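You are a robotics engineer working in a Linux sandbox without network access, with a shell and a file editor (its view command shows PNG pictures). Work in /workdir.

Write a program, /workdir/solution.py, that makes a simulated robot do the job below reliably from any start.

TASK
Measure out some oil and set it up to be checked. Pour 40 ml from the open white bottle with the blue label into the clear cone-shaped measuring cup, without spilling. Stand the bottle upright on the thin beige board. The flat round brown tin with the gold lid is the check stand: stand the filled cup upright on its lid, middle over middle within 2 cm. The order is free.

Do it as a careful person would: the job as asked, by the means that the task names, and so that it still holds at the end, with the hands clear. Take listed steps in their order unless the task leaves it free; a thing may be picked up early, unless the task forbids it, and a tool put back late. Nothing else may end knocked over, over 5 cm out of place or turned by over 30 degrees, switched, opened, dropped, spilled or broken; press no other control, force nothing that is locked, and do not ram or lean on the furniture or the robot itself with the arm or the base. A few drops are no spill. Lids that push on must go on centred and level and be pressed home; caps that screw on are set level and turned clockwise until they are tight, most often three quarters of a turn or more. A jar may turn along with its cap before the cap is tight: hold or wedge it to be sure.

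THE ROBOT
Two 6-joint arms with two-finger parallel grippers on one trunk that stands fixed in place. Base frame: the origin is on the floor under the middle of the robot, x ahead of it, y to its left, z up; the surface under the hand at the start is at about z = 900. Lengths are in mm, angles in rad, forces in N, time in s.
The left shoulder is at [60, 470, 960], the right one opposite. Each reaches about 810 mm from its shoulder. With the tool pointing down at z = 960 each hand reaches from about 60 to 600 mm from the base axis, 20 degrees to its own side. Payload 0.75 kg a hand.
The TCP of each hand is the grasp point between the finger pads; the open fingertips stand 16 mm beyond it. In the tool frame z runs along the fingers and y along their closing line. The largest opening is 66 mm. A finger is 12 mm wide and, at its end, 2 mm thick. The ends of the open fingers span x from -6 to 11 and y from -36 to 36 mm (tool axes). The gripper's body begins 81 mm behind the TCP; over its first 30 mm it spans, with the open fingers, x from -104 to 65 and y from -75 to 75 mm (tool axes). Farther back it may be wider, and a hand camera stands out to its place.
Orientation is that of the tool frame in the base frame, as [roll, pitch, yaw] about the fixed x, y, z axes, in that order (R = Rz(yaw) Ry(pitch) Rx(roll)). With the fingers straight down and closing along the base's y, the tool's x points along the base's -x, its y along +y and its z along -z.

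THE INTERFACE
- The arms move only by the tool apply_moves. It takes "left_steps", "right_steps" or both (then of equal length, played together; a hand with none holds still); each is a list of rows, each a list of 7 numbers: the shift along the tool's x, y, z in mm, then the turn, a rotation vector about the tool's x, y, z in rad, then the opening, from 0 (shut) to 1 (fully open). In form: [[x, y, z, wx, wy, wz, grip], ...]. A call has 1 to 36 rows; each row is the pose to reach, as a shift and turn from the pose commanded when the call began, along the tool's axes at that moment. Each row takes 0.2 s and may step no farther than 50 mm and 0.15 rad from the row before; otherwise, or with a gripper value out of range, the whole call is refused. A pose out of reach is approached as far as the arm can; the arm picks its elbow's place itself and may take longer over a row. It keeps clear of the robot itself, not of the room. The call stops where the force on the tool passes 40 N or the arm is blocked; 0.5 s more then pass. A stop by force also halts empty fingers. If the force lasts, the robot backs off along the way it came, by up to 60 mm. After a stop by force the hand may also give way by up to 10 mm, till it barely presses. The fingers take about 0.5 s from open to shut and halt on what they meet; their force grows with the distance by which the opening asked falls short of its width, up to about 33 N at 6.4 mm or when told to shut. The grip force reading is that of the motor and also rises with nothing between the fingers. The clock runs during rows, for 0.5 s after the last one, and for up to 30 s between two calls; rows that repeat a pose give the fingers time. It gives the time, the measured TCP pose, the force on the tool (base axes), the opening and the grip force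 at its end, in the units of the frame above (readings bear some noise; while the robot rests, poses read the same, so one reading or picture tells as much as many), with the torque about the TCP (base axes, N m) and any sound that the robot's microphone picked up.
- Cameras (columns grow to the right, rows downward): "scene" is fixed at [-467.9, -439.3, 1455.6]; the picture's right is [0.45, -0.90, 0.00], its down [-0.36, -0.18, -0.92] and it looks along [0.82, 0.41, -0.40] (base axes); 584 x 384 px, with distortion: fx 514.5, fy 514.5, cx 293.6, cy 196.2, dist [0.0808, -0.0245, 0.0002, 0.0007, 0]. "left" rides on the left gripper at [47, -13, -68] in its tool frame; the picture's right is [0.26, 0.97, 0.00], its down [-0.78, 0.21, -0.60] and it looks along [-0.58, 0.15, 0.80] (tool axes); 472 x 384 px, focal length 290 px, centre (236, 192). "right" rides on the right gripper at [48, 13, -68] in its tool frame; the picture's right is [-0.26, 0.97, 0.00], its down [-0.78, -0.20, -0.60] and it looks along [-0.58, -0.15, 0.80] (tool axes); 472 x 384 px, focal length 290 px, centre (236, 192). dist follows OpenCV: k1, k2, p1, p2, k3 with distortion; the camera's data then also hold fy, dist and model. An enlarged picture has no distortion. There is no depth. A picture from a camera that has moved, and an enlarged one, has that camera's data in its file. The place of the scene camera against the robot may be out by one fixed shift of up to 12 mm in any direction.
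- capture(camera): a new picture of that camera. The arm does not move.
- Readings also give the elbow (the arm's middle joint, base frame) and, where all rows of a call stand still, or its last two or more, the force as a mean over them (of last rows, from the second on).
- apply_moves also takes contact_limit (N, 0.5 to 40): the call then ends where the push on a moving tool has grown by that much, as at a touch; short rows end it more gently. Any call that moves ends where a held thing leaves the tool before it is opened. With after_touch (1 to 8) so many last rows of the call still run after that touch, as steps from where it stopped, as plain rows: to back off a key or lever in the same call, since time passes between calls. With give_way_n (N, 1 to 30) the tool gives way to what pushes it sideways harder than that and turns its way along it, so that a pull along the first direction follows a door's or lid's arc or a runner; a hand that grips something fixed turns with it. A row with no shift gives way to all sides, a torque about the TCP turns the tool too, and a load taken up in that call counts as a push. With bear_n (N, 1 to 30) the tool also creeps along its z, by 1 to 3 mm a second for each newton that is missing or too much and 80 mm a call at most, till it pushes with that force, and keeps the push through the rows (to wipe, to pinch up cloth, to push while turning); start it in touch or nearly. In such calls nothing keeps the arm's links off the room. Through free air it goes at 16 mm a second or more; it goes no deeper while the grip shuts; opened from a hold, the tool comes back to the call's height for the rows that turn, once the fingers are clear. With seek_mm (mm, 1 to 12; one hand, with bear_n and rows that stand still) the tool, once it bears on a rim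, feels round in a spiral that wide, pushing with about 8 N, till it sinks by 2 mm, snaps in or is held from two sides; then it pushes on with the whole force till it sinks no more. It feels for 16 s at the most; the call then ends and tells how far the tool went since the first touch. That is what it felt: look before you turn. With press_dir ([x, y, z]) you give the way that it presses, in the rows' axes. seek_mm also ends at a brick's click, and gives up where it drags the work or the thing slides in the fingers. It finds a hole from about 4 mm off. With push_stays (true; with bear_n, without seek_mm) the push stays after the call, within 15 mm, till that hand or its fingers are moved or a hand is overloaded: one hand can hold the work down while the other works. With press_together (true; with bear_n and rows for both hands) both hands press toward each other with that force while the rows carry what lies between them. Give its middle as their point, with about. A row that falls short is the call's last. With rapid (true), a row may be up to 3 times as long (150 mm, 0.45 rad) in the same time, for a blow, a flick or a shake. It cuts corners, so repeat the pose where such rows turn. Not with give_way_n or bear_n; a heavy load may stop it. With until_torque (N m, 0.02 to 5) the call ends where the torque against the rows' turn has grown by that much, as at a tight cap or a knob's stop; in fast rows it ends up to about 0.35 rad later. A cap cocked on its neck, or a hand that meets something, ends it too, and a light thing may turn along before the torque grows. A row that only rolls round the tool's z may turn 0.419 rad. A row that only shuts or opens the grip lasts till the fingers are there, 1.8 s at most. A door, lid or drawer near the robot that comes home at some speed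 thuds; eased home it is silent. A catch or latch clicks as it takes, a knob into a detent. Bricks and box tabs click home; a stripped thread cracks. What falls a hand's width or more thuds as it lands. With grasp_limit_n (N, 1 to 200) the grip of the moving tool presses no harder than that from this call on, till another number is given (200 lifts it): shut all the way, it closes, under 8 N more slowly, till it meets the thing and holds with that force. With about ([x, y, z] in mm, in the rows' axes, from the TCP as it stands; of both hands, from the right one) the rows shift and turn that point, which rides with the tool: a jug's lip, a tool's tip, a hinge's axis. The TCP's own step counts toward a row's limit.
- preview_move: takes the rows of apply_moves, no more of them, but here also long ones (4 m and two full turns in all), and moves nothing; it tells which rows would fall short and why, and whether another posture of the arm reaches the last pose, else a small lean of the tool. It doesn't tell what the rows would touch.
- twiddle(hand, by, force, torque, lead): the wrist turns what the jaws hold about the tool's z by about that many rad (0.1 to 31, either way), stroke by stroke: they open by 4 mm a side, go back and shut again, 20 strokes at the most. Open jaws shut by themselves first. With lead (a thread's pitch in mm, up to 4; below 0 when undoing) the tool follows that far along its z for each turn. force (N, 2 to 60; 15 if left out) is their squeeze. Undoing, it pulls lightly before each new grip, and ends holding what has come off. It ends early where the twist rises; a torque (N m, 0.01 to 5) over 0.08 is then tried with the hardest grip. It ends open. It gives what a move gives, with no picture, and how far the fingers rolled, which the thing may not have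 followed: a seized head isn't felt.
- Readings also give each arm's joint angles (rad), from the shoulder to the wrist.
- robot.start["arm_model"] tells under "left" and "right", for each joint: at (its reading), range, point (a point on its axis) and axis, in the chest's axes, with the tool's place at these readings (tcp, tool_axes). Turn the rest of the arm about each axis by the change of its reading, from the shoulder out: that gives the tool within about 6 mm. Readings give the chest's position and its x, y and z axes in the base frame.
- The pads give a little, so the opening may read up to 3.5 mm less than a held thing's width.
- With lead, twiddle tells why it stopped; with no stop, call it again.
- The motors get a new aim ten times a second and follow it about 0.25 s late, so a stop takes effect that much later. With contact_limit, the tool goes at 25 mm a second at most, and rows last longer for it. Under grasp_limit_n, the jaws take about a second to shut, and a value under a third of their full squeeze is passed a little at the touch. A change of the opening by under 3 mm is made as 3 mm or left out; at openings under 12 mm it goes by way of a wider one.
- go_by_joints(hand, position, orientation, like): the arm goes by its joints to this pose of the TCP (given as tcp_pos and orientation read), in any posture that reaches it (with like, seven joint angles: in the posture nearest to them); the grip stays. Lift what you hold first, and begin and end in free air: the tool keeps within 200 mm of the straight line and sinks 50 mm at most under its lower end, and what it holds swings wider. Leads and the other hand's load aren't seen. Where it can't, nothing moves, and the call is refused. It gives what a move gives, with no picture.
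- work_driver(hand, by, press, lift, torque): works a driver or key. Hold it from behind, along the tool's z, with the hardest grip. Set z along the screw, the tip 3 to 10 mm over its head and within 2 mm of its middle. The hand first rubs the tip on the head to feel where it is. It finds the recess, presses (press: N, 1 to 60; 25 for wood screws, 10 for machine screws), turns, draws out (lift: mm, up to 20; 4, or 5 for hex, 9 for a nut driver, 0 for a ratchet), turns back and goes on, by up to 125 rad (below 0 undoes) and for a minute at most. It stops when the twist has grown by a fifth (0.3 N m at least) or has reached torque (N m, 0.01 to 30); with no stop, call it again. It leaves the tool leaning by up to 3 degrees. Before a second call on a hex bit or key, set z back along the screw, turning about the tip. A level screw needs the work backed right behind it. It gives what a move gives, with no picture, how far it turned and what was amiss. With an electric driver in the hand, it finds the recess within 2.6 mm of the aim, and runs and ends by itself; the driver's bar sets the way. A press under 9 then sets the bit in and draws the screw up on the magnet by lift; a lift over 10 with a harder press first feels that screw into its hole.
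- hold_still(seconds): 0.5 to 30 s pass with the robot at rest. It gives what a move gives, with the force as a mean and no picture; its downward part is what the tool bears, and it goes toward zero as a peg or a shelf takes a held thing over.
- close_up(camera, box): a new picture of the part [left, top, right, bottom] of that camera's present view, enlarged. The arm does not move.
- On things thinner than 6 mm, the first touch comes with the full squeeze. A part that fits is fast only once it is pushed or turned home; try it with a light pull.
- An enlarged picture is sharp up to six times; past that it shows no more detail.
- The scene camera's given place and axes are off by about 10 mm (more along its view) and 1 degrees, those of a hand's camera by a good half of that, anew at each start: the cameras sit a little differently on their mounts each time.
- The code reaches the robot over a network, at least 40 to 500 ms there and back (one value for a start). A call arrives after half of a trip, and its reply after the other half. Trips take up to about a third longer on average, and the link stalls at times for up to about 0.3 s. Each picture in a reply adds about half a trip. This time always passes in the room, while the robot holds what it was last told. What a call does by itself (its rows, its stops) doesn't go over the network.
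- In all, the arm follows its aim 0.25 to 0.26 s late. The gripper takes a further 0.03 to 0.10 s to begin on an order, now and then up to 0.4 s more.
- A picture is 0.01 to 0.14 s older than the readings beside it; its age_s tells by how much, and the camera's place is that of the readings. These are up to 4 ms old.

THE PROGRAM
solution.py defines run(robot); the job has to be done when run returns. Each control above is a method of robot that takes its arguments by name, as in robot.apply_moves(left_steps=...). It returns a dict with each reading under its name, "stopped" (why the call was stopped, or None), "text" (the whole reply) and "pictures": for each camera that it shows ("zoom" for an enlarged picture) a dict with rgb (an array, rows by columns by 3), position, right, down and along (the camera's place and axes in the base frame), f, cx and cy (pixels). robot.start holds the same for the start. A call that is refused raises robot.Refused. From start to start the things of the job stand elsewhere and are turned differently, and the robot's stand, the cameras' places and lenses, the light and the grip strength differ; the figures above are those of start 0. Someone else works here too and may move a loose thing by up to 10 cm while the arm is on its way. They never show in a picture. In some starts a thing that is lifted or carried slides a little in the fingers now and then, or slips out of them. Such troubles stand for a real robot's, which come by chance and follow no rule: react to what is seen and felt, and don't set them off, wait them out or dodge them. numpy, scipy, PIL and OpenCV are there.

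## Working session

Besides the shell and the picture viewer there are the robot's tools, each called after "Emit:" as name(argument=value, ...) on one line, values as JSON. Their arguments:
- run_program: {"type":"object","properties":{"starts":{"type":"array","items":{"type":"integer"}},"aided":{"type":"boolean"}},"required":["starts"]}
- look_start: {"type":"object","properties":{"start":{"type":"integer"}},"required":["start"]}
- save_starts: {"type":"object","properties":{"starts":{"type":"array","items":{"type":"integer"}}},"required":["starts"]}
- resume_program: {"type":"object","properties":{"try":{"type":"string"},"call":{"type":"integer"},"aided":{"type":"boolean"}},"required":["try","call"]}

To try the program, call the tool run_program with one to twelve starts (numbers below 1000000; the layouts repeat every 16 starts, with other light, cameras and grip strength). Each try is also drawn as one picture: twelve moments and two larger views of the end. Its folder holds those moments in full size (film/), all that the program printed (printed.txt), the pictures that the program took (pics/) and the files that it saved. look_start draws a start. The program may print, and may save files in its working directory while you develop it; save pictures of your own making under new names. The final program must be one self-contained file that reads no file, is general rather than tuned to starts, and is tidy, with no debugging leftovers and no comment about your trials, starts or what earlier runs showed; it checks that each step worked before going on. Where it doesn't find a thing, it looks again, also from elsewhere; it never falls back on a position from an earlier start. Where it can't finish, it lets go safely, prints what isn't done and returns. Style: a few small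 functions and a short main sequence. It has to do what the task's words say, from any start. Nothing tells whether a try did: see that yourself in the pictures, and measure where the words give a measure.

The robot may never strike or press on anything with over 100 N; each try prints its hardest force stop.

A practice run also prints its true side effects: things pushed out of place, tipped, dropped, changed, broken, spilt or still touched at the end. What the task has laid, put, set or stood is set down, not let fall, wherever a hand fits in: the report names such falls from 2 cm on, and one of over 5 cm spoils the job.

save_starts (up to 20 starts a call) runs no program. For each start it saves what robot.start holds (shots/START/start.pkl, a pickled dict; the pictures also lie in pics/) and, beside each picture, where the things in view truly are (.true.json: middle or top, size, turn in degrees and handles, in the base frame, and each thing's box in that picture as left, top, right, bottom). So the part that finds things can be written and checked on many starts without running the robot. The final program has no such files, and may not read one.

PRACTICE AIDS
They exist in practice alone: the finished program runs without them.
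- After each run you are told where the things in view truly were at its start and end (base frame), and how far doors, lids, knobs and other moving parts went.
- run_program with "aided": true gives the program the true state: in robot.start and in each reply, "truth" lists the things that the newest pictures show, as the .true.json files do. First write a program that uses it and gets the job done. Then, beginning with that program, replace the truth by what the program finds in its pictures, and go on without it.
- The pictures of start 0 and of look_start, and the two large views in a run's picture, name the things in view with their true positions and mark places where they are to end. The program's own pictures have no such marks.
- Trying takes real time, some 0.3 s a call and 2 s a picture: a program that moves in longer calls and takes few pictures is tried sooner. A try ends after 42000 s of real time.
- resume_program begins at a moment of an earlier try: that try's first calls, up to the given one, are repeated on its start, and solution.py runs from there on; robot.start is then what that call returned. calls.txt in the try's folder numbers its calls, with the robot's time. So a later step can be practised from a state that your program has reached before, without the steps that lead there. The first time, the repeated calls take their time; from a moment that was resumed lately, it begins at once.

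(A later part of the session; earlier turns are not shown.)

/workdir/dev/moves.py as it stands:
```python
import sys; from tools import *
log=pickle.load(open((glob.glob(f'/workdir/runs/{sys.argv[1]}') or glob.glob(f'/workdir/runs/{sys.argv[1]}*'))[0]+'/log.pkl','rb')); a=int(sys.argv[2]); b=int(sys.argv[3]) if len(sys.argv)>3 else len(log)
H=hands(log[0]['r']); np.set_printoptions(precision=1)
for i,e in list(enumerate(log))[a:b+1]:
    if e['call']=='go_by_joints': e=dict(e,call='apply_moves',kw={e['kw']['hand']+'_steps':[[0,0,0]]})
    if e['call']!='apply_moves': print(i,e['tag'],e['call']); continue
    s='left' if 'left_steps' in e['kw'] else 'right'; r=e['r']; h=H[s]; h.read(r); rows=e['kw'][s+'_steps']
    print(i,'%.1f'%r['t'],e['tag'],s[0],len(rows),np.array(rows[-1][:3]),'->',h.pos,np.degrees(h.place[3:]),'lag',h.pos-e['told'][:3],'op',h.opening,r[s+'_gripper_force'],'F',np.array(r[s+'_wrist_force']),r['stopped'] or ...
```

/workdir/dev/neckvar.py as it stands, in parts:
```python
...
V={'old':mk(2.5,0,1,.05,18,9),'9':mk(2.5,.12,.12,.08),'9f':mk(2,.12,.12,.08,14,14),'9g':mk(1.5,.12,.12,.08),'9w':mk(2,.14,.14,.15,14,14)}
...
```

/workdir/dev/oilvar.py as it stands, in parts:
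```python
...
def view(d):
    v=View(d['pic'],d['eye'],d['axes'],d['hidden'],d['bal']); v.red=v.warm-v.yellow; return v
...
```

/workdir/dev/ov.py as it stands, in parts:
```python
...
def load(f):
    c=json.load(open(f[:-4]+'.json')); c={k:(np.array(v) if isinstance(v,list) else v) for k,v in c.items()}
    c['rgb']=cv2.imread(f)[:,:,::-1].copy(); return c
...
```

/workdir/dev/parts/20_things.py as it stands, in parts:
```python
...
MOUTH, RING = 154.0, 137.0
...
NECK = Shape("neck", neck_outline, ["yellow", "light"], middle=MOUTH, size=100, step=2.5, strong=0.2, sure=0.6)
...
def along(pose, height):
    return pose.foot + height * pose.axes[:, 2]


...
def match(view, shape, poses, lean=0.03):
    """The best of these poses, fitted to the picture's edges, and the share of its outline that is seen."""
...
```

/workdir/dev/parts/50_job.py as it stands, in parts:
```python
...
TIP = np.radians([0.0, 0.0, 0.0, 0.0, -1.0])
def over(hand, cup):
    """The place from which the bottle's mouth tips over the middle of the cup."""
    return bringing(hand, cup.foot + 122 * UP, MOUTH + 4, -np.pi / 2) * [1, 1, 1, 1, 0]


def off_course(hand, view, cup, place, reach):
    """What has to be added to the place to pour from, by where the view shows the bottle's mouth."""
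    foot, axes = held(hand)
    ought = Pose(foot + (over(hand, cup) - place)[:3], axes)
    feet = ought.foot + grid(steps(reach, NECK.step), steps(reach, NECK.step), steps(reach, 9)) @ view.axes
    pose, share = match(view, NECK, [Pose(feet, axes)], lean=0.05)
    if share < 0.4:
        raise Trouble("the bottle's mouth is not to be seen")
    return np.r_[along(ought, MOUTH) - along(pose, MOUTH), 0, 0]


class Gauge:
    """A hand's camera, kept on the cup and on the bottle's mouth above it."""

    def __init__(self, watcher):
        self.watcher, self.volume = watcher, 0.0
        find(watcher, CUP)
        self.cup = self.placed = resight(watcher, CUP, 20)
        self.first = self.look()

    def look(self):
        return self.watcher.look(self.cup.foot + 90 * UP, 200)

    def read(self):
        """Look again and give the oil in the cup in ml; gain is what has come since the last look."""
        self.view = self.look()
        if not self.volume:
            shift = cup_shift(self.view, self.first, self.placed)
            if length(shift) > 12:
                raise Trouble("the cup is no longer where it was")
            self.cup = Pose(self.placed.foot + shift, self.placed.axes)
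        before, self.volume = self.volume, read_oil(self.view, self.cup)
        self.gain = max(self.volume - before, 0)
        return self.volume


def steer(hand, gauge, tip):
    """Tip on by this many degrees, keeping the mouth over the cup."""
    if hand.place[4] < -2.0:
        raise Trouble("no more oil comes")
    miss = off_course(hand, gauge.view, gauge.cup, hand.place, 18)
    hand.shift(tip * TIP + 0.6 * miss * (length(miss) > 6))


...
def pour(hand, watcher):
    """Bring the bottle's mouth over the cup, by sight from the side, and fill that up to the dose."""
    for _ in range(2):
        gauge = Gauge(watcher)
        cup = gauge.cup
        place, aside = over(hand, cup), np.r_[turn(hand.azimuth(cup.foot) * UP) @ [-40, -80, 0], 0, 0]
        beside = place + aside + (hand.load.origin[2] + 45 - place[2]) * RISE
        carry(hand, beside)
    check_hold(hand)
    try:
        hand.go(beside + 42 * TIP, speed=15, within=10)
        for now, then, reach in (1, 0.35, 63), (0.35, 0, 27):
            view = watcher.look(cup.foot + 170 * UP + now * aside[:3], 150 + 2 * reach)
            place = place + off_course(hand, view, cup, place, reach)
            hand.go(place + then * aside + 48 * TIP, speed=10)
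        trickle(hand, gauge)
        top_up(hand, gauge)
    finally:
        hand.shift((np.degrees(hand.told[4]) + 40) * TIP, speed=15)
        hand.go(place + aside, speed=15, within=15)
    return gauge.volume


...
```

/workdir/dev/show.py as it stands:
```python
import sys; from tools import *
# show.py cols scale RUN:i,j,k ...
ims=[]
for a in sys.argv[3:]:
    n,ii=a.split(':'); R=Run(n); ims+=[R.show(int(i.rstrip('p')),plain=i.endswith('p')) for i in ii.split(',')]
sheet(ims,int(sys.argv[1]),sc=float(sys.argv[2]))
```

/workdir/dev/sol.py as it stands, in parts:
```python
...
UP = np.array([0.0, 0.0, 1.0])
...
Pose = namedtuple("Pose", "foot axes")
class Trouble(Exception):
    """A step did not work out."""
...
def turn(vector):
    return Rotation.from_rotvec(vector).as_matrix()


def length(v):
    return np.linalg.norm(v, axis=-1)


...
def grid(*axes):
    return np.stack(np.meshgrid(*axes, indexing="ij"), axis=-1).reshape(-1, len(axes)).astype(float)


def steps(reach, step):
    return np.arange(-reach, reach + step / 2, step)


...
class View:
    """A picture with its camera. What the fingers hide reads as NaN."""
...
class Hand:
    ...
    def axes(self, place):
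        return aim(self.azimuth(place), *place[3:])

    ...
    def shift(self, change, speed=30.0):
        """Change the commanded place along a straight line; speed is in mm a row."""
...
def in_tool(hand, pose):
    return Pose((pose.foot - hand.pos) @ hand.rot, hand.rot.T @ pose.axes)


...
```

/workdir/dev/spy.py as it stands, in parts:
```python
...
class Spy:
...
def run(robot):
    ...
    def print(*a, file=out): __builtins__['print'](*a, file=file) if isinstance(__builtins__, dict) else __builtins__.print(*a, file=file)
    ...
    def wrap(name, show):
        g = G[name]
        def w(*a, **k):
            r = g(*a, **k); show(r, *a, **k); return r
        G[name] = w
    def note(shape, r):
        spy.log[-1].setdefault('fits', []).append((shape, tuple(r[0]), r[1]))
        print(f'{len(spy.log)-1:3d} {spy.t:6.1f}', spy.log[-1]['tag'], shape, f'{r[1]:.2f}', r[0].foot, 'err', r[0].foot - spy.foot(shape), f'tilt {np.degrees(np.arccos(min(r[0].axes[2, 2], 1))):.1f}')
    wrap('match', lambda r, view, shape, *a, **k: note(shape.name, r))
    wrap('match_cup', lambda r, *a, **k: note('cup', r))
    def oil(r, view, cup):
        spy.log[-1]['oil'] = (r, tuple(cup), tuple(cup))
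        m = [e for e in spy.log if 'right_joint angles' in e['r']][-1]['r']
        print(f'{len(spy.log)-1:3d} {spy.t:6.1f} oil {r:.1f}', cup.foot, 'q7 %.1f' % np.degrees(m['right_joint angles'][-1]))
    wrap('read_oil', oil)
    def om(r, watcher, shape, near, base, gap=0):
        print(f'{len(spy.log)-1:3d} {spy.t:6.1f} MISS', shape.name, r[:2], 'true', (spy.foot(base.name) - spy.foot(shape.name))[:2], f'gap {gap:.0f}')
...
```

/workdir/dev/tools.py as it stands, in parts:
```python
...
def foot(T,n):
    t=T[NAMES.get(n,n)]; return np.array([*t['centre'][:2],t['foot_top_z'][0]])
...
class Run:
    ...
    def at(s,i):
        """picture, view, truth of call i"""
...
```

```bash
cd /workdir/dev; python - <<'E'
p='parts/20_things.py'; s=open(p).read()
s+='''

def match_neck(view, near, axes, reach):
    """The same for the bottle's neck, with its mouth within reach of a point and leaning about like these axes."""
    mouths = near + grid(steps(reach, NECK.step), steps(reach, NECK.step), steps(reach, 15)) @ view.axes
    leaning = [turn(lean @ view.axes[:2]) @ axes for lean in grid(steps(0.12, 0.12), steps(0.12, 0.12))]
    poses = [Pose(mouths - MOUTH * axes[:, 2], axes) for axes in leaning]
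    fits = [match(view, NECK, poses, lean=0.08)]
    if fits[0][1] < NECK.sure + 0.1:
        fits += [match(view, NECK, [pose], lean=0.08) for pose in poses]
    return max(fits, key=lambda fit: fit[1])
'''
open(p,'w').write(s)
p='parts/50_job.py'; s=open(p).read()
a=s.index('    ought = Pose(foot + (over'); b=s.index('class Gauge')
s=s[:a]+'''    ought = foot + MOUTH * axes[:, 2] + (over(hand, cup) - place)[:3]
    pose, share = match_neck(view, ought, axes, reach)
    if share < NECK.sure:
        raise Trouble("the bottle's mouth is not to be seen")
    return np.r_[ought - along(pose, MOUTH), 0, 0]


'''+s[b:]
s=s.replace('''hand.place, 18)
    hand.shift(tip * TIP + 0.6 * miss * (length(miss) > 6))''','''hand.place, 15)
    hand.shift(tip * TIP + np.clip(0.6 * miss, -4, 4) * (length(miss) > 5))''')
s=s.replace("(1, 0.35, 63), (0.35, 0, 27)","(1, 0.35, 60), (0.35, 0, 30)")
open(p,'w').write(s)
p='spy.py'; s=open(p).read()
s=s.replace("    wrap('match', lambda r, view, shape, *a, **k: note(shape.name, r))","    wrap('match', lambda r, view, shape, *a, **k: shape is NECK or note(shape.name, r))\n    wrap('match_neck', lambda r, *a, **k: note('neck', r))")
open(p,'w').write(s)
E
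./build.sh dev/spy.py; cat > t.py <<'E'
import neckvar
from neckvar import *
V.clear(); V['new']=lambda v,near,ax: match_neck(v,near,ax,15)
with Pool(2) as P: O=np.array(P.map(one,S))
e,s,t=O[:,0].reshape(-1,3).T; print(np.sort(e)[-8:],np.sort(s)[:8],t.mean())
A=pickle.load(open('neckall.pkl','rb'))
for d in A:
    if d['tag']=='measure_out/pour' and d['run'] in('021_start0','022_start0','024_start12','022_start11'):
        v=View(d['pic'],d['eye'],d['axes'],d['hidden'],d['bal']); t=time.process_time(); p,s=match_neck(v,d['ought'],d['held'],60); print(d['run'],d['i'],d['share'],s,d['ought']-along(d['fit'],MOUTH),d['ought']-along(p,MOUTH),time.process_time()-t)
E
python t.py
python - <<'E'
from tools import *
R=Run('024_start14'); last={}
for i,e in enumerate(R.log):
    for t in e['r'].get('truth',[]):
        if t['name'] in('oil bottle','measuring cup'): continue
        k=t['name']; c=t.get('centre') or t.get('top')
        if k not in last or tuple(c) not in last[k]: print(i,e['tag'],k,c,t.get('size'))
        last.setdefault(k,set()).add(tuple(c))
E
grep MISS ../runs/02[124]*/detail.txt | cut -c9-
```

```text
[ 7.83  7.83  7.84  7.89  7.92 10.37 10.39 10.4 ] [0.73 0.73 0.73 0.73 0.73 0.73 0.73 0.73] 0.07437826773822968
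021_start0 50 0.734375 0.734375 [ 2.62 -6.58 12.02] [ 2.85 -6.84 11.94] 1.7745944500000002
021_start0 54 0.78125 0.78125 [ 1.68 -1.97 -3.19] [ 1.72 -2.01 -3.21] 1.6727238190000002
022_start0 50 0.765625 0.765625 [ 7.49 -6.34 15.95] [ 7.53 -6.37 15.93] 1.7143076600000002
022_start0 52 0.796875 0.796875 [-0.05 -0.1  -3.41] [-0.09 -0.05 -3.4 ] 1.8125943290000004
022_start11 49 0.734375 0.734375 [ 22.1  -15.85  17.14] [ 22.23 -15.97  17.09] 1.7505528399999992
022_start11 52 0.78125 0.78125 [ 2.16  0.67 -1.17] [ 2.17  0.68 -1.17] 1.6945887089999996
024_start12 52 0.75 0.75 [ 14.86   3.03 -12.  ] [ 14.77   3.14 -11.99] 1.7502083600000002
024_start12 55 0.796875 0.796875 [ 4.54 10.16  0.45] [ 4.54 10.16  0.46] 1.7361220589999995
0  batch board [438.0, -296.0, 903.0] [140.0, 90.0, 6.0]
0  wax tin [336.0, 191.0, 914.0] [100.0, 100.0, 28.0]
0  lid [300.0, -30.0, 908.0] [32.0, 32.0, 16.0]
0  hinge arm [547.0, -229.0, 940.0] None
0  door panel [644.0, 428.0, 963.0] [360.0, 225.0, 18.0]
0  door panel [644.0, 431.0, 945.0] [360.0, 225.0, 18.0]
0  hinge arm [547.0, -311.0, 940.0] None
0  cup hinge [565.0, -228.0, 910.0] [62.0, 35.0, 13.0]
0  door panel [645.0, 437.0, 927.0] [360.0, 225.0, 18.0]
0  door panel [645.0, 440.0, 909.0] [360.0, 225.0, 18.0]
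2 measure_out/rest/swing cup hinge [565.0, -312.0, 910.0] [62.0, 35.0, 13.0]
2 measure_out/rest/swing hinge arm [625.0, -312.0, 940.0] None
3 measure_out/find/go hinge arm [625.0, -229.0, 940.0] None
7 measure_out/find/go cup hinge [643.0, -312.0, 910.0] [62.0, 35.0, 13.0]
9 measure_out/find/go hinge tray [655.0, -270.0, 914.0] [180.0, 260.0, 28.0]
9 measure_out/find/go cup hinge [643.0, -228.0, 910.0] [62.0, 35.0, 13.0]
11 measure_out/find/go bored door panel [640.0, 35.0, 909.0] [360.0, 225.0, 18.0]
11 measure_out/find/go emergency stop button [783.0, 80.0, 1090.0] None
17 measure_out/take/find/go hinge arm [703.0, -313.0, 940.0] None
19 measure_out/take/go hinge arm [703.0, -227.0, 940.0] None
30 measure_out/take/go cup hinge [721.0, -228.0, 910.0] [62.0, 35.0, 13.0]
187 stand_bottle/stand/carry/go hinge arm [537.0, -259.0, 940.0] None
187 stand_bottle/stand/carry/go hinge arm [547.0, -341.0, 940.0] None
187 stand_bottle/stand/carry/go cup hinge [556.0, -256.0, 910.0] [62.0, 35.0, 13.0]
187 stand_bottle/stand/carry/go cup hinge [565.0, -339.0, 910.0] [62.0, 35.0, 13.0]
187 stand_bottle/stand/carry/go hinge arm [615.0, -250.0, 940.0] None
187 stand_bottle/stand/carry/go hinge arm [624.0, -333.0, 940.0] None
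187 stand_bottle/stand/carry/go cup hinge [633.0, -247.0, 910.0] [62.0, 35.0, 13.0]
187 stand_bottle/stand/carry/go hinge tray [650.0, -288.0, 914.0] [180.0, 260.0, 28.0]
187 stand_bottle/stand/carry/go cup hinge [643.0, -330.0, 910.0] [62.0, 35.0, 13.0]
187 stand_bottle/stand/carry/go hinge arm [692.0, -239.0, 940.0] None
187 stand_bottle/stand/carry/go hinge arm [702.0, -324.0, 940.0] None
250 stand_cup/take/go cup hinge [710.0, -238.0, 910.0] [62.0, 35.0, 13.0]
021_start0/detail.txt:168  178.2 MISS bottle [6.8 1.2] true [8. 4.] gap 29
021_start0/detail.txt:184  195.2 MISS bottle [-7.6  5.1] true [-5. -2.] gap 0
021_start0/detail.txt:201  213.0 MISS bottle [5.9 1.2] true [ 8. -5.] gap 0
021_start0/detail.txt:206  219.1 MISS bottle [5.5 1.3] true [ 8. -5.] gap 0
021_start0/detail.txt:237  259.4 MISS cup [  9.  -18.9] true [ 24. -14.] gap 28
021_start0/detail.txt:252  275.3 MISS cup [-4.1  3.7] true [10. 10.] gap 0
021_start0/detail.txt:257  282.7 MISS cup [-10.1  26. ] true [-4. 28.] gap 0
021_start4/detail.txt:193  161.3 MISS bottle [ 10.8 -16.8] true [ 9. -7.] gap 32
021_start4/detail.txt:205  170.9 MISS bottle [-11.2  11.4] true [-9.  5.] gap 0
021_start4/detail.txt:220  182.7 MISS bottle [6.1 0.6] true [ 8. -5.] gap 0
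021_start4/detail.txt:225  188.9 MISS bottle [5.7 0.8] true [ 8. -5.] gap 0
021_start4/detail.txt:256  217.7 MISS cup [0.1 1. ] true [0. 0.] gap 33
021_start4/detail.txt:270  228.2 MISS cup [-3.1  2. ] true [-2.  3.] gap 0
021_start4/detail.txt:275  233.7 MISS cup [-3.   2.1] true [-2.  3.] gap 0
021_start5/detail.txt:174  137.7 MISS bottle [ 7.9 10. ] true [15. -3.] gap 23
021_start5/detail.txt:190  150.3 MISS bottle [-3.1 -7.4] true [  2. -16.] gap 0
021_start5/detail.txt:209  165.6 MISS bottle [7.7 0.2] true [11. -6.] gap 0
021_start5/detail.txt:214  171.6 MISS bottle [7.3 0.3] true [10. -7.] gap 0
021_start5/detail.txt:282  241.1 MISS cup [ 0.9 -2.3] true [2. 0.] gap 27
021_start5/detail.txt:300  254.7 MISS cup [0.9 5.1] true [1. 5.] gap 0
021_start5/detail.txt:305  260.2 MISS cup [0.5 5. ] true [1. 5.] gap 0
021_start6/detail.txt:168  148.2 MISS bottle [8.5 2.6] true [11. -5.] gap 21
021_start6/detail.txt:182  160.3 MISS bottle [-10.3  -2.8] true [ -7. -11.] gap 0
021_start6/detail.txt:198  174.7 MISS bottle [6.7 2. ] true [10. -7.] gap 0
021_start6/detail.txt:203  180.4 MISS bottle [7.7 0.6] true [10. -7.] gap 0
021_start6/detail.txt:236  215.9 MISS cup [-4.6 -7.7] true [0. 0.] gap 26
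021_start6/detail.txt:254  231.2 MISS cup [ 1.7 12.5] true [ 2. 13.] gap 0
021_start6/detail.txt:274  249.1 MISS cup [ 3.1 -5.6] true [ 3. -5.] gap 0
021_start6/detail.txt:279  255.4 MISS cup [ 3.1 -5.6] true [ 3. -5.] gap 0
022_start0/detail.txt:166  176.5 MISS bottle [3.6 0.6] true [6. 7.] gap 29
022_start0/detail.txt:182  193.6 MISS bottle [-5.6  4.7] true [-3.  2.] gap 0
022_start0/detail.txt:187  200.5 MISS bottle [-6.2  8.6] true [-3.  2.] gap 0
022_start0/detail.txt:219  241.1 MISS cup [-0.7 -1.8] true [3. 1.] gap 27
022_start0/detail.txt:236  258.9 MISS cup [-3.2  6.3] true [-3.  7.] gap 0
022_start0/detail.txt:241  265.8 MISS cup [-3.1  6.2] true [-3.  7.] gap 0
022_start11/detail.txt:178  167.8 MISS bottle [ 13.6 -14.2] true [ 12. -10.] gap 26
022_start11/detail.txt:190  178.1 MISS bottle [-5.3  9.5] true [-3.  4.] gap 0
022_start11/detail.txt:208  193.6 MISS bottle [-1.2 -3.2] true [ 1. -8.] gap 0
022_start11/detail.txt:213  199.6 MISS bottle [-1.7 -3.3] true [ 1. -8.] gap 0
022_start11/detail.txt:241  227.4 MISS cup [-3.6 -2.6] true [-4. -4.] gap 30
022_start11/detail.txt:255  239.3 MISS cup [-2.6  3.8] true [-2.  4.] gap 0
022_start11/detail.txt:260  245.1 MISS cup [-2.7  3.9] true [-2.  4.] gap 0
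022_start8/detail.txt:175  176.7 MISS bottle [ 4.5 21.2] true [12.  7.] gap 30
022_start8/detail.txt:192  193.4 MISS bottle [ -6.5 -11.1] true [ -3. -19.] gap 0
022_start8/detail.txt:210  210.5 MISS bottle [9.  1.6] true [12. -6.] gap 0
022_start8/detail.txt:229  228.5 MISS bottle [-3.6 -2.8] true [  0. -11.] gap 0
022_start8/detail.txt:234  235.2 MISS bottle [-3.6 -2.9] true [  0. -11.] gap 0
022_start8/detail.txt:267  269.8 MISS cup [4.3 5.2] true [3. 3.] gap 28
022_start8/detail.txt:281  283.0 MISS cup [-5.9  6.2] true [-6.  7.] gap 0
022_start8/detail.txt:300  301.3 MISS cup [ 3.8 -5.6] true [ 3. -5.] gap 0
022_start8/detail.txt:305  307.7 MISS cup [ 3.9 -5.3] true [ 3. -5.] gap 0
022_start9/detail.txt:183  192.4 MISS bottle [11.5 11.4] true [13. 11.] gap 25
022_start9/detail.txt:199  208.3 MISS bottle [-10.3  -3. ] true [-11.  -3.] gap 0
022_start9/detail.txt:217  226.1 MISS bottle [7.8 4.7] true [8. 2.] gap 0
022_start9/detail.txt:235  243.7 MISS bottle [-6.9 -4. ] true [-7. -5.] gap 0
022_start9/detail.txt:240  250.7 MISS bottle [-6.5 -4.4] true [-7. -6.] gap 0
022_start9/detail.txt:270  284.3 MISS cup [ -6.8 -10.1] true [ 0. -1.] gap 31
022_start9/detail.txt:286  300.0 MISS cup [ 1.7 13.4] true [ 2. 13.] gap 0
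022_start9/detail.txt:308  322.2 MISS cup [ 1.1 -3.7] true [ 1. -4.] gap 0
022_start9/detail.txt:313  329.0 MISS cup [ 1.1 -3.8] true [ 1. -4.] gap 0
024_start10/detail.txt:245  211.2 MISS bottle [26.8 -3.4] true [ 4. 18.] gap 25
024_start10/detail.txt:261  223.5 MISS bottle [-35.1  29.2] true [-27.  19.] gap 0
024_start10/detail.txt:279  238.3 MISS bottle [10.2 -1.6] true [ 14. -11.] gap 0
024_start10/detail.txt:296  251.4 MISS bottle [-8.3  0.3] true [-4. -9.] gap 0
024_start10/detail.txt:301  257.1 MISS bottle [-7.7 -0.6] true [-3. -9.] gap 0
024_start10/detail.txt:332  284.3 MISS cup [-3.1  0.8] true [-3.  0.] gap 25
024_start10/detail.txt:347  295.3 MISS cup [-3.9 -0.6] true [-1.  4.] gap 0
024_start10/detail.txt:352  301.1 MISS cup [-3.3  0.3] true [-1.  4.] gap 0
024_start14/detail.txt:193  248.0 MISS bottle [-8.9  9.9] true [14.  6.] gap 27
024_start14/detail.txt:210  266.5 MISS bottle [-9.3 -1.5] true [18. -7.] gap 0
024_start14/detail.txt:229  287.3 MISS bottle [3.6 0.6] true [31. -4.] gap 0
024_start14/detail.txt:234  294.2 MISS bottle [ 9.5 -6.7] true [ 12. -13.] gap 0
024_start14/detail.txt:268  336.4 MISS cup [3.4 4.2] true [4. 4.] gap 21
024_start14/detail.txt:283  352.3 MISS cup [-6.2  4.9] true [-6.  5.] gap 0
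024_start14/detail.txt:288  359.5 MISS cup [-5.9  4.4] true [-6.  4.] gap 0
024_start15/detail.txt:171  127.9 MISS bottle [ 2.2 -0.8] true [2. 6.] gap 29
024_start15/detail.txt:183  136.3 MISS bottle [-4.9 10.9] true [-3.  5.] gap 0
024_start15/detail.txt:199  148.0 MISS bottle [ 3.5 -0.4] true [ 5. -7.] gap 0
024_start15/detail.txt:204  153.0 MISS bottle [ 3.2 -0.6] true [ 5. -7.] gap 0
024_start15/detail.txt:239  184.5 MISS cup [-14.8 -14.9] true [-9. -8.] gap 23
024_start15/detail.txt:258  198.5 MISS cup [5.8 6.6] true [6. 8.] gap 0
024_start15/detail.txt:279  214.0 MISS cup [-6.5 -0.4] true [-5.  1.] gap 0
024_start15/detail.txt:284  219.2 MISS cup [-6.2 -0.1] true [-5.  1.] gap 0
024_start26/detail.txt:393  461.7 MISS bottle [ 8.9 11.4] true [14. 10.] gap 28
024_start26/detail.txt:407  477.0 MISS bottle [-10.6   2.1] true [-6. -6.] gap 0
024_start26/detail.txt:425  497.0 MISS bottle [5.6 3.3] true [10. -6.] gap 0
024_start26/detail.txt:430  504.2 MISS bottle [6.3 1.9] true [10. -7.] gap 0
024_start26/detail.txt:459  540.3 MISS cup [0.3 1.1] true [1. 1.] gap 32
024_start26/detail.txt:473  555.6 MISS cup [-4.7  1.3] true [-5.  2.] gap 0
024_start26/detail.txt:478  562.9 MISS cup [-4.6  1.6] true [-4.  2.] gap 0
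```

```bash
cd /workdir/dev; python moves.py 024_start14 30 58 | grep -v close_up | cut -c1-170;  python moves.py 024_start14 183 190 | grep -v close_up | cut -c1-170; python - <<'E'
from tools import *
R=Run('024_start14')
for i,e in enumerate(R.log[:190]):
    s=[(t['name'],t.get('centre') or t.get('top')) for t in e['r'].get('truth',[]) if 'hinge' in t['name']]
    if s and i>28: print(i,e['tag'],len(s),s[0])
print(foot(R.at(54)[2],'cup') if 0 else [t['centre'] for t in R.log[0]['r']['truth'] if t['name'] in ('oil bottle','measuring cup')])
E
ls ../runs/024_start14 ../runs/024_start14/film
```

```text
30 40.6 measure_out/take/go r 3 [-1.4  0.1 17.2] -> [ 479.1 -181.6  981.9] [16.4  2.9] lag [-3.5 -1.6 -6.4] op 66.0 0.0 F [-11.8  -5.6   1. ]  
31 42.4 measure_out/take/squeeze r 1 [0. 0. 0.] -> [ 479.6 -181.2  982.1] [16.3  2.9] lag [-3.  -1.2 -6.2] op 54.6 32.6 F [-8.1 -4.6  2.2]  
32 44.1 measure_out/take/go r 4 [-38.5   1.9 -10.7] -> [ 480.  -180.7 1001. ] [18.7  3.1] lag [ -2.6  -0.7 -27.3] op 54.6 32.7 F [ -0.3  -0.5 -13. ]  
33 45.6 measure_out/take/go r 3 [-20.2   0.8  -6.2] -> [ 481.9 -181.5 1021.7] [16.6  2.6] lag [ -0.3  -1.  -27.7] op 54.6 32.8 F [ -1.1  -0.8 -12.5]  
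34 measure_out/take/check_hold capture
35 47.3 measure_out/pour/find/go l 1 [-3.3  1.7 -1. ] -> [ 341.8  108.6 1092.1] [64.9 -0.1] lag [-0.9  1.2 -7.7] op 66.0 0.1 F [-3.8  5.9 -2.8]  
39 51.2 measure_out/pour/carry/go r 1 [ -5.2 -10.4  -1.2] -> [ 486.3 -188.2 1026.2] [16.6  2.8] lag [ -1.8   1.2 -28.1] op 54.6 32.5 F [ -0.9   0.5 -13.4]  
40 53.1 measure_out/pour/carry/go r 5 [-17.1  -1.3  68.2] -> [ 544.  -153.3 1042.4] [14.9  3.1] lag [ -4.1  -0.6 -12.8] op 54.6 32.7 F [-13.5  -9.5  -3.4]  
41 54.4 measure_out/pour/carry/go r 2 [14.2 -0.5  6.3] -> [ 546.8 -151.5 1027.9] [16.8  3.3] lag [ -3.6  -0.6 -12. ] op 54.6 32.7 F [-13.8  -9.2  -3.9]  
42 55.5 measure_out/pour/find/go l 1 [-0.8  0.7  0.3] -> [ 341.7  108.3 1092.8] [65.5 -0.4] lag [-2.1  1.1 -7.1] op 66.0 0.0 F [-10.7  12.4 -10.5]  
46 59.5 measure_out/pour/carry/go r 1 [ 0.2 -0.  -0.6] -> [ 548.  -151.1 1029. ] [16.7  3.2] lag [ -1.8   0.2 -10.9] op 54.4 32.1 F [-6.  -4.1  1.7]  
47 60.5 measure_out/pour/carry/go r 1 [ 2.4  1.8 -1.3] -> [ 548.2 -151.3 1029.5] [16.4  3.1] lag [ 1.  -0.5 -8.5] op 54.4 32.0 F [5.4 1.8 4.8]  
48 measure_out/pour/check_hold capture
49 64.0 measure_out/pour/go r 10 [ 2.9  2.  -1.5] -> [ 545. -151. 1024.] [ 17.  -38.9] lag [  0.7  -0.8 -11.7] op 54.4 32.3 F [5.2 2.2 2.5]  
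51 67.4 measure_out/pour/go r 7 [-13.2  51.4  31.5] -> [534.9 -99.8 991.9] [ 17.2 -45.1] lag [ -3.1  -3.1 -13.7] op 54.4 31.9 F [-12.9  -9.8   0.6]  
53 69.7 measure_out/pour/go r 4 [-24.4  16.5  12.1] -> [528.9 -69.2 994.6] [ 16.7 -45.1] lag [ -1.6  -3.4 -13. ] op 54.4 32.6 F [-14.5 -12.   -1.5]  
55 71.5 measure_out/pour/trickle/steer r 1 [0. 0. 0.] -> [528.6 -68.5 994.9] [ 16.7 -46.1] lag [ -1.9  -2.7 -12.7] op 54.4 32.6 F [-9.4 -8.5  0.4]  
57 73.2 measure_out/pour/trickle/steer r 1 [0. 0. 0.] -> [528.  -66.8 995.3] [ 16.4 -46.8] lag [ -2.5  -1.  -12.3] op 54.4 31.7 F [-10.2  -7.2  -1.3]  
184 236.6 measure_out/pour r 11 [0. 0. 0.] -> [529.9 -66.6 989.7] [ 16.7 -40.8] lag [ -0.6  -0.8 -17.9] op 54.2 31.7 F [ 1.2  0.9 -0.8]  
185 239.6 measure_out/pour/go r 11 [ 57.7 -62.2 -32.3] -> [ 561.  -145.5 1002. ] [15.5  3.9] lag [-0.2  5.7 -9.8] op 54.2 31.7 F [13.8 10.8  1.5]  
186 240.7 measure_out/pour/go r 1 [ 8.4 -5.8 -1.6] -> [ 561.2 -151.9 1001.7] [15.8  3.8] lag [ 0.4  5.7 -2. ] op 54.2 31.1 F [11.9 10.3  6.7]  
187 243.9 stand_bottle/stand/carry/go r 12 [  34.7   -3.2 -176.4] -> [ 411.7 -253.1 1006.7] [18.7  2.2] lag [  2.1   0.5 -12.6] op 54.2 31.5 F [12.5  5.7 -6.7]  
188 245.7 stand_bottle/stand/carry/go r 4 [-11.6 -55.5  -5.5] -> [ 436.4 -302.4 1014.9] [17.6  2.9] lag [ -0.5   0.1 -15. ] op 54.2 31.8 F [ 8.3  1.4 -6.4]  
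189 stand_bottle/stand/check_hold capture
190 248.0 stand_bottle/stand/go l 3 [ -66.4 -111.   -18. ] -> [ 289.6   -1.3 1136.4] [55.1 -0.6] lag [ 0.2  1.4 -8.5] op 66.0 0.0 F [-7.8 15.3 -8.3]  
29 measure_out/take/sight 11 ('hinge arm', [547.0, -229.0, 940.0])
30 measure_out/take/go 11 ('hinge arm', [547.0, -229.0, 940.0])
31 measure_out/take/squeeze 11 ('hinge arm', [547.0, -229.0, 940.0])
32 measure_out/take/go 11 ('hinge arm', [547.0, -229.0, 940.0])
33 measure_out/take/go 11 ('hinge arm', [547.0, -229.0, 940.0])
34 measure_out/take/check_hold 11 ('hinge arm', [547.0, -229.0, 940.0])
35 measure_out/pour/find/go 11 ('hinge arm', [547.0, -229.0, 940.0])
36 measure_out/pour/find/sight 11 ('hinge arm', [547.0, -229.0, 940.0])
37 measure_out/pour/sight 11 ('hinge arm', [547.0, -229.0, 940.0])
38 measure_out/pour 11 ('hinge arm', [547.0, -229.0, 940.0])
39 measure_out/pour/carry/go 11 ('hinge arm', [547.0, -229.0, 940.0])
40 measure_out/pour/carry/go 11 ('hinge arm', [547.0, -229.0, 940.0])
41 measure_out/pour/carry/go 11 ('hinge arm', [547.0, -229.0, 940.0])
42 measure_out/pour/find/go 11 ('hinge arm', [547.0, -229.0, 940.0])
43 measure_out/pour/find/sight 11 ('hinge arm', [547.0, -229.0, 940.0])
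44 measure_out/pour/sight 11 ('hinge arm', [547.0, -229.0, 940.0])
45 measure_out/pour 11 ('hinge arm', [547.0, -229.0, 940.0])
46 measure_out/pour/carry/go 11 ('hinge arm', [547.0, -229.0, 940.0])
47 measure_out/pour/carry/go 11 ('hinge arm', [547.0, -229.0, 940.0])
48 measure_out/pour/check_hold 11 ('hinge arm', [547.0, -229.0, 940.0])
49 measure_out/pour/go 11 ('hinge arm', [547.0, -229.0, 940.0])
50 measure_out/pour 11 ('hinge arm', [547.0, -229.0, 940.0])
51 measure_out/pour/go 10 ('hinge arm', [547.0, -229.0, 940.0])
52 measure_out/pour 10 ('hinge arm', [547.0, -229.0, 940.0])
53 measure_out/pour/go 10 ('hinge arm', [547.0, -229.0, 940.0])
54 measure_out/pour/trickle 10 ('hinge arm', [547.0, -229.0, 940.0])
55 measure_out/pour/trickle/steer 10 ('hinge arm', [547.0, -229.0, 940.0])
56 measure_out/pour/trickle 10 ('hinge arm', [547.0, -229.0, 940.0])
57 measure_out/pour/trickle/steer 10 ('hinge arm', [547.0, -229.0, 940.0])
58 measure_out/pour/trickle 10 ('hinge arm', [547.0, -229.0, 940.0])
59 measure_out/pour/trickle/steer 10 ('hinge arm', [547.0, -229.0, 940.0])
60 measure_out/pour/trickle 10 ('hinge arm', [547.0, -229.0, 940.0])
61 measure_out/pour/trickle/steer 10 ('hinge arm', [547.0, -229.0, 940.0])
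62 measure_out/pour/trickle 10 ('hinge arm', [547.0, -229.0, 940.0])
63 measure_out/pour/trickle/steer 10 ('hinge arm', [547.0, -229.0, 940.0])
64 measure_out/pour/trickle 10 ('hinge arm', [547.0, -229.0, 940.0])
65 measure_out/pour/trickle/steer 10 ('hinge arm', [547.0, -229.0, 940.0])
66 measure_out/pour/trickle 10 ('hinge arm', [547.0, -229.0, 940.0])
67 measure_out/pour/trickle/steer 10 ('hinge arm', [547.0, -229.0, 940.0])
68 measure_out/pour/trickle 10 ('hinge arm', [547.0, -229.0, 940.0])
69 measure_out/pour/trickle/steer 10 ('hinge arm', [547.0, -229.0, 940.0])
70 measure_out/pour/trickle 10 ('hinge arm', [547.0, -229.0, 940.0])
71 measure_out/pour/trickle/steer 10 ('hinge arm', [547.0, -229.0, 940.0])
72 measure_out/pour/trickle 10 ('hinge arm', [547.0, -229.0, 940.0])
73 measure_out/pour/trickle/steer 10 ('hinge arm', [547.0, -229.0, 940.0])
74 measure_out/pour/trickle 10 ('hinge arm', [547.0, -229.0, 940.0])
75 measure_out/pour/trickle/steer 10 ('hinge arm', [547.0, -229.0, 940.0])
76 measure_out/pour/trickle 10 ('hinge arm', [547.0, -229.0, 940.0])
77 measure_out/pour/trickle/steer 10 ('hinge arm', [547.0, -229.0, 940.0])
78 measure_out/pour/trickle 10 ('hinge arm', [547.0, -229.0, 940.0])
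79 measure_out/pour/trickle/steer 10 ('hinge arm', [547.0, -229.0, 940.0])
80 measure_out/pour/trickle 10 ('hinge arm', [547.0, -229.0, 940.0])
81 measure_out/pour/trickle/steer 10 ('hinge arm', [547.0, -229.0, 940.0])
82 measure_out/pour/trickle 10 ('hinge arm', [547.0, -229.0, 940.0])
83 measure_out/pour/trickle/steer 10 ('hinge arm', [547.0, -229.0, 940.0])
84 measure_out/pour/trickle 10 ('hinge arm', [547.0, -229.0, 940.0])
85 measure_out/pour/trickle/steer 10 ('hinge arm', [547.0, -229.0, 940.0])
86 measure_out/pour/trickle 10 ('hinge arm', [547.0, -229.0, 940.0])
87 measure_out/pour/trickle/steer 10 ('hinge arm', [547.0, -229.0, 940.0])
88 measure_out/pour/trickle 10 ('hinge arm', [547.0, -229.0, 940.0])
89 measure_out/pour/trickle/steer 10 ('hinge arm', [547.0, -229.0, 940.0])
90 measure_out/pour/trickle 10 ('hinge arm', [547.0, -229.0, 940.0])
91 measure_out/pour/trickle/steer 10 ('hinge arm', [547.0, -229.0, 940.0])
92 measure_out/pour/trickle 10 ('hinge arm', [547.0, -229.0, 940.0])
93 measure_out/pour/trickle/steer 10 ('hinge arm', [547.0, -229.0, 940.0])
94 measure_out/pour/trickle 10 ('hinge arm', [547.0, -229.0, 940.0])
95 measure_out/pour/trickle/steer 10 ('hinge arm', [547.0, -229.0, 940.0])
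96 measure_out/pour/trickle 10 ('hinge arm', [547.0, -229.0, 940.0])
97 measure_out/pour/trickle/steer 10 ('hinge arm', [547.0, -229.0, 940.0])
98 measure_out/pour/trickle 10 ('hinge arm', [547.0, -229.0, 940.0])
99 measure_out/pour/trickle/steer 10 ('hinge arm', [547.0, -229.0, 940.0])
100 measure_out/pour/trickle 10 ('hinge arm', [547.0, -229.0, 940.0])
101 measure_out/pour/trickle/steer 10 ('hinge arm', [547.0, -229.0, 940.0])
102 measure_out/pour/trickle 10 ('hinge arm', [547.0, -229.0, 940.0])
103 measure_out/pour/trickle/steer 10 ('hinge arm', [547.0, -229.0, 940.0])
104 measure_out/pour/trickle 10 ('hinge arm', [547.0, -229.0, 940.0])
105 measure_out/pour/trickle/steer 10 ('hinge arm', [547.0, -229.0, 940.0])
106 measure_out/pour/trickle 10 ('hinge arm', [547.0, -229.0, 940.0])
107 measure_out/pour/trickle/steer 10 ('hinge arm', [547.0, -229.0, 940.0])
108 measure_out/pour/trickle 10 ('hinge arm', [547.0, -229.0, 940.0])
109 measure_out/pour/trickle/steer 10 ('hinge arm', [547.0, -229.0, 940.0])
110 measure_out/pour/trickle 10 ('hinge arm', [547.0, -229.0, 940.0])
111 measure_out/pour/trickle/steer 10 ('hinge arm', [547.0, -229.0, 940.0])
112 measure_out/pour/trickle 10 ('hinge arm', [547.0, -229.0, 940.0])
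113 measure_out/pour/trickle/steer 10 ('hinge arm', [547.0, -229.0, 940.0])
114 measure_out/pour/trickle 10 ('hinge arm', [547.0, -229.0, 940.0])
115 measure_out/pour/trickle/steer 10 ('hinge arm', [547.0, -229.0, 940.0])
116 measure_out/pour/trickle 10 ('hinge arm', [547.0, -229.0, 940.0])
117 measure_out/pour/trickle/steer 10 ('hinge arm', [547.0, -229.0, 940.0])
118 measure_out/pour/trickle 10 ('hinge arm', [547.0, -229.0, 940.0])
119 measure_out/pour/trickle/steer 10 ('hinge arm', [547.0, -229.0, 940.0])
120 measure_out/pour/trickle 10 ('hinge arm', [547.0, -229.0, 940.0])
121 measure_out/pour/trickle/steer 10 ('hinge arm', [547.0, -229.0, 940.0])
122 measure_out/pour/trickle 10 ('hinge arm', [547.0, -229.0, 940.0])
123 measure_out/pour/trickle/steer 10 ('hinge arm', [547.0, -229.0, 940.0])
124 measure_out/pour/trickle 10 ('hinge arm', [547.0, -229.0, 940.0])
125 measure_out/pour/trickle/steer 10 ('hinge arm', [547.0, -229.0, 940.0])
126 measure_out/pour/trickle 10 ('hinge arm', [547.0, -229.0, 940.0])
127 measure_out/pour/trickle/steer 10 ('hinge arm', [547.0, -229.0, 940.0])
128 measure_out/pour/trickle 10 ('hinge arm', [547.0, -229.0, 940.0])
129 measure_out/pour/trickle/steer 10 ('hinge arm', [547.0, -229.0, 940.0])
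130 measure_out/pour/trickle 10 ('hinge arm', [547.0, -229.0, 940.0])
131 measure_out/pour/trickle/steer 10 ('hinge arm', [547.0, -229.0, 940.0])
132 measure_out/pour/trickle 10 ('hinge arm', [547.0, -229.0, 940.0])
133 measure_out/pour/trickle/steer 10 ('hinge arm', [547.0, -229.0, 940.0])
134 measure_out/pour/trickle 10 ('hinge arm', [547.0, -229.0, 940.0])
135 measure_out/pour/trickle/steer 10 ('hinge arm', [547.0, -229.0, 940.0])
136 measure_out/pour/trickle 10 ('hinge arm', [547.0, -229.0, 940.0])
137 measure_out/pour/trickle/steer 10 ('hinge arm', [547.0, -229.0, 940.0])
138 measure_out/pour/trickle 10 ('hinge arm', [547.0, -229.0, 940.0])
139 measure_out/pour/trickle/steer 10 ('hinge arm', [547.0, -229.0, 940.0])
140 measure_out/pour/trickle 10 ('hinge arm', [547.0, -229.0, 940.0])
141 measure_out/pour/trickle 10 ('hinge arm', [547.0, -229.0, 940.0])
142 measure_out/pour/trickle 10 ('hinge arm', [547.0, -229.0, 940.0])
143 measure_out/pour/trickle 10 ('hinge arm', [547.0, -229.0, 940.0])
144 measure_out/pour/top_up/steer 10 ('hinge arm', [547.0, -229.0, 940.0])
145 measure_out/pour/top_up 10 ('hinge arm', [547.0, -229.0, 940.0])
146 measure_out/pour/top_up 10 ('hinge arm', [547.0, -229.0, 940.0])
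147 measure_out/pour/top_up 10 ('hinge arm', [547.0, -229.0, 940.0])
148 measure_out/pour/top_up/steer 10 ('hinge arm', [547.0, -229.0, 940.0])
149 measure_out/pour/top_up 10 ('hinge arm', [547.0, -229.0, 940.0])
150 measure_out/pour/top_up 10 ('hinge arm', [547.0, -229.0, 940.0])
151 measure_out/pour/top_up 10 ('hinge arm', [547.0, -229.0, 940.0])
152 measure_out/pour/top_up/steer 10 ('hinge arm', [547.0, -229.0, 940.0])
153 measure_out/pour/top_up 10 ('hinge arm', [547.0, -229.0, 940.0])
154 measure_out/pour/top_up 10 ('hinge arm', [547.0, -229.0, 940.0])
155 measure_out/pour/top_up 10 ('hinge arm', [547.0, -229.0, 940.0])
156 measure_out/pour/top_up/steer 10 ('hinge arm', [547.0, -229.0, 940.0])
157 measure_out/pour/top_up 10 ('hinge arm', [547.0, -229.0, 940.0])
158 measure_out/pour/top_up 10 ('hinge arm', [547.0, -229.0, 940.0])
159 measure_out/pour/top_up 10 ('hinge arm', [547.0, -229.0, 940.0])
160 measure_out/pour/top_up/steer 10 ('hinge arm', [547.0, -229.0, 940.0])
161 measure_out/pour/top_up 10 ('hinge arm', [547.0, -229.0, 940.0])
162 measure_out/pour/top_up 10 ('hinge arm', [547.0, -229.0, 940.0])
163 measure_out/pour/top_up 10 ('hinge arm', [547.0, -229.0, 940.0])
164 measure_out/pour/top_up/steer 10 ('hinge arm', [547.0, -229.0, 940.0])
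165 measure_out/pour/top_up 10 ('hinge arm', [547.0, -229.0, 940.0])
166 measure_out/pour/top_up 10 ('hinge arm', [547.0, -229.0, 940.0])
167 measure_out/pour/top_up 10 ('hinge arm', [547.0, -229.0, 940.0])
168 measure_out/pour/top_up/steer 10 ('hinge arm', [547.0, -229.0, 940.0])
169 measure_out/pour/top_up 10 ('hinge arm', [547.0, -229.0, 940.0])
170 measure_out/pour/top_up 10 ('hinge arm', [547.0, -229.0, 940.0])
171 measure_out/pour/top_up 10 ('hinge arm', [547.0, -229.0, 940.0])
172 measure_out/pour/top_up/steer 10 ('hinge arm', [547.0, -229.0, 940.0])
173 measure_out/pour/top_up 10 ('hinge arm', [547.0, -229.0, 940.0])
174 measure_out/pour/top_up 10 ('hinge arm', [547.0, -229.0, 940.0])
175 measure_out/pour/top_up 10 ('hinge arm', [547.0, -229.0, 940.0])
176 measure_out/pour/top_up/steer 10 ('hinge arm', [547.0, -229.0, 940.0])
177 measure_out/pour/top_up 10 ('hinge arm', [547.0, -229.0, 940.0])
178 measure_out/pour/top_up 10 ('hinge arm', [547.0, -229.0, 940.0])
179 measure_out/pour/top_up 10 ('hinge arm', [547.0, -229.0, 940.0])
180 measure_out/pour/top_up/steer 10 ('hinge arm', [547.0, -229.0, 940.0])
181 measure_out/pour/top_up 10 ('hinge arm', [547.0, -229.0, 940.0])
182 measure_out/pour/top_up 10 ('hinge arm', [547.0, -229.0, 940.0])
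183 measure_out/pour/top_up 10 ('hinge arm', [547.0, -229.0, 940.0])
184 measure_out/pour 10 ('hinge arm', [547.0, -229.0, 940.0])
185 measure_out/pour/go 11 ('hinge arm', [547.0, -229.0, 940.0])
186 measure_out/pour/go 11 ('hinge arm', [547.0, -229.0, 940.0])
187 stand_bottle/stand/carry/go 11 ('hinge arm', [537.0, -259.0, 940.0])
188 stand_bottle/stand/carry/go 11 ('hinge arm', [537.0, -259.0, 940.0])
189 stand_bottle/stand/check_hold 11 ('hinge arm', [537.0, -259.0, 940.0])
[[467.0, -180.0, 979.0], [448.0, -17.0, 938.0]]
../runs/024_start14:
calls.txt
detail.txt
film
film.png
log.pkl
pics
printed.txt
solution.py

../runs/024_start14/film:
00_0s.png
01_24s.png
02_46s.png
03_64s.png
04_85s.png
05_106s.png
06_133s.png
07_165s.png
08_208s.png
09_246s.png
10_305s.png
11_361s.png
```

```bash
cd /workdir/dev; cat > t.py <<'E'
from tools import *
A=pickle.load(open('neckall.pkl','rb')); seen=set()
for d in A:
    if d['tag']=='measure_out/pour' and d['run'] not in seen:
        seen.add(d['run']); m=along(d['fit'],MOUTH); o=[]
        for dz in 0,20,35:
            q=(m+dz*UP-d['eye'])@d['axes'].T; o.append((np.array([236,192])+290*q[:2]/q[2]).round())
        print(d['run'],'tcp z %.0f mouth z %.0f eye z %.0f'%(d['pos'][2],m[2],d['eye'][2]),*o,'%.2f'%d['share'])
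E
python t.py; python show.py 3 0.7 024_start14:50 022_start11:49 021_start0:50
```

```text
021_start0 tcp z 1024 mouth z 1065 eye z 1126 [176. 284.] [172. 303.] [169. 317.] 0.73
021_start4 tcp z 1034 mouth z 1091 eye z 1124 [166. 304.] [162. 324.] [159. 340.] 0.75
021_start5 tcp z 1022 mouth z 1081 eye z 1128 [155. 294.] [150. 314.] [147. 330.] 0.75
021_start6 tcp z 1032 mouth z 1073 eye z 1135 [219. 288.] [216. 307.] [214. 323.] 0.75
022_start0 tcp z 1032 mouth z 1068 eye z 1123 [173. 296.] [169. 316.] [166. 331.] 0.77
022_start11 tcp z 1030 mouth z 1070 eye z 1127 [170. 293.] [165. 314.] [160. 330.] 0.73
022_start8 tcp z 1024 mouth z 1086 eye z 1133 [154. 300.] [149. 320.] [145. 336.] 0.77
022_start9 tcp z 1020 mouth z 1061 eye z 1130 [188. 285.] [184. 303.] [182. 318.] 0.77
024_start10 tcp z 1033 mouth z 1074 eye z 1126 [171. 314.] [167. 335.] [164. 351.] 0.77
024_start12 tcp z 1022 mouth z 1089 eye z 1126 [151. 303.] [147. 322.] [143. 338.] 0.75
024_start14 tcp z 1024 mouth z 1089 eye z 1131 [164. 294.] [159. 314.] [156. 330.] 0.78
024_start15 tcp z 1037 mouth z 1088 eye z 1126 [186. 315.] [181. 335.] [178. 351.] 0.78
024_start26 tcp z 1033 mouth z 1080 eye z 1128 [175. 299.] [171. 318.] [169. 333.] 0.77
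```

View /workdir/dev/v.png

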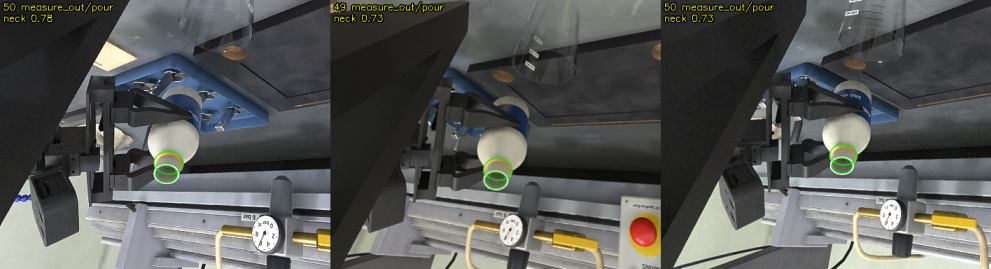

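```bash
cd /workdir/dev; cat > rel.py <<'E'
import sys; from tools import *
for d in sorted(sum([glob.glob(f'/workdir/runs/{a}*') for a in sys.argv[1:]],[])):
    n=d.split('/')[-1]; R=Run(n); T={}; s=n
    for i,e in enumerate(R.log):
        P=dict(T); T.update({t['name']:t for t in e['r'].get('truth',[])})
        k='oil bottle' if 'stand_bottle' in e['tag'] else 'measuring cup'
        if 'stand/check_hold' in e['tag'] and e.get('fits'):
            R.at(i); a=in_tool(R.hand,Pose(*e['fits'][0][1])).axes[:,2]; pl=R.hand.place
            s+=f" | {k[-6:]} hold sh {e['fits'][0][2]:.2f} dpitch {np.degrees(np.arcsin(-a[2])-pl[3]):.1f} droll {np.degrees(np.arctan2(a[1],-a[0])-pl[4]):.1f} true {T[k]['tilt']}"
        if 'stand/release/squeeze' in e['tag']: s+=f" rel {P[k]['tilt']}"
    print(s)
E
python rel.py 021 022 024
```

```text
021_start0 | bottle hold sh 0.83 dpitch 2.5 droll 1.1 true 1 rel 0 | ng cup hold sh 0.60 dpitch -9.4 droll 10.6 true 26 rel 25
021_start4 | bottle hold sh 0.92 dpitch 1.4 droll -1.4 true 2 rel 0 | ng cup hold sh 0.35 dpitch -4.6 droll 0.4 true 1 rel 0
021_start5 | bottle hold sh 0.92 dpitch 1.1 droll 0.5 true 1 rel 0 | ng cup hold sh 0.75 dpitch -3.6 droll 1.9 true 0 rel 0
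021_start6 | bottle hold sh 0.81 dpitch -1.6 droll -1.5 true 0 rel 0 | ng cup hold sh 0.65 dpitch -7.1 droll 3.6 true 1 rel 0
022_start0 | bottle hold sh 0.74 dpitch 2.3 droll -0.5 true 3 rel 0 | ng cup hold sh 0.72 dpitch -1.3 droll 0.7 true 3 rel 0
022_start10
022_start11 | bottle hold sh 0.77 dpitch 1.6 droll -3.1 true 0 rel 0 | ng cup hold sh 0.78 dpitch -1.8 droll -0.6 true 1 rel 0
022_start8 | bottle hold sh 0.77 dpitch 1.3 droll -0.9 true 2 rel 0 | ng cup hold sh 0.85 dpitch -0.2 droll -2.4 true 1 rel 0
022_start9 | bottle hold sh 0.80 dpitch 2.2 droll 2.0 true 1 rel 0 | ng cup hold sh 0.69 dpitch -1.4 droll 0.9 true 1 rel 0
024_start10 | bottle hold sh 0.74 dpitch 2.4 droll 0.4 true 3 rel 0 | ng cup hold sh 0.77 dpitch -0.7 droll 3.0 true 1 rel 0
024_start12
024_start14 | bottle hold sh 0.80 dpitch 16.5 droll 0.2 true 14 rel 18 | ng cup hold sh 0.79 dpitch -0.8 droll -1.8 true 0 rel 0
024_start15 | bottle hold sh 0.77 dpitch 0.3 droll -1.9 true 1 rel 0 | ng cup hold sh 0.84 dpitch -1.3 droll 2.4 true 1 rel 0
024_start26 | bottle hold sh 0.84 dpitch 4.1 droll 0.9 true 3 rel 1 | ng cup hold sh 0.76 dpitch -1.6 droll 0.2 true 1 rel 0
```

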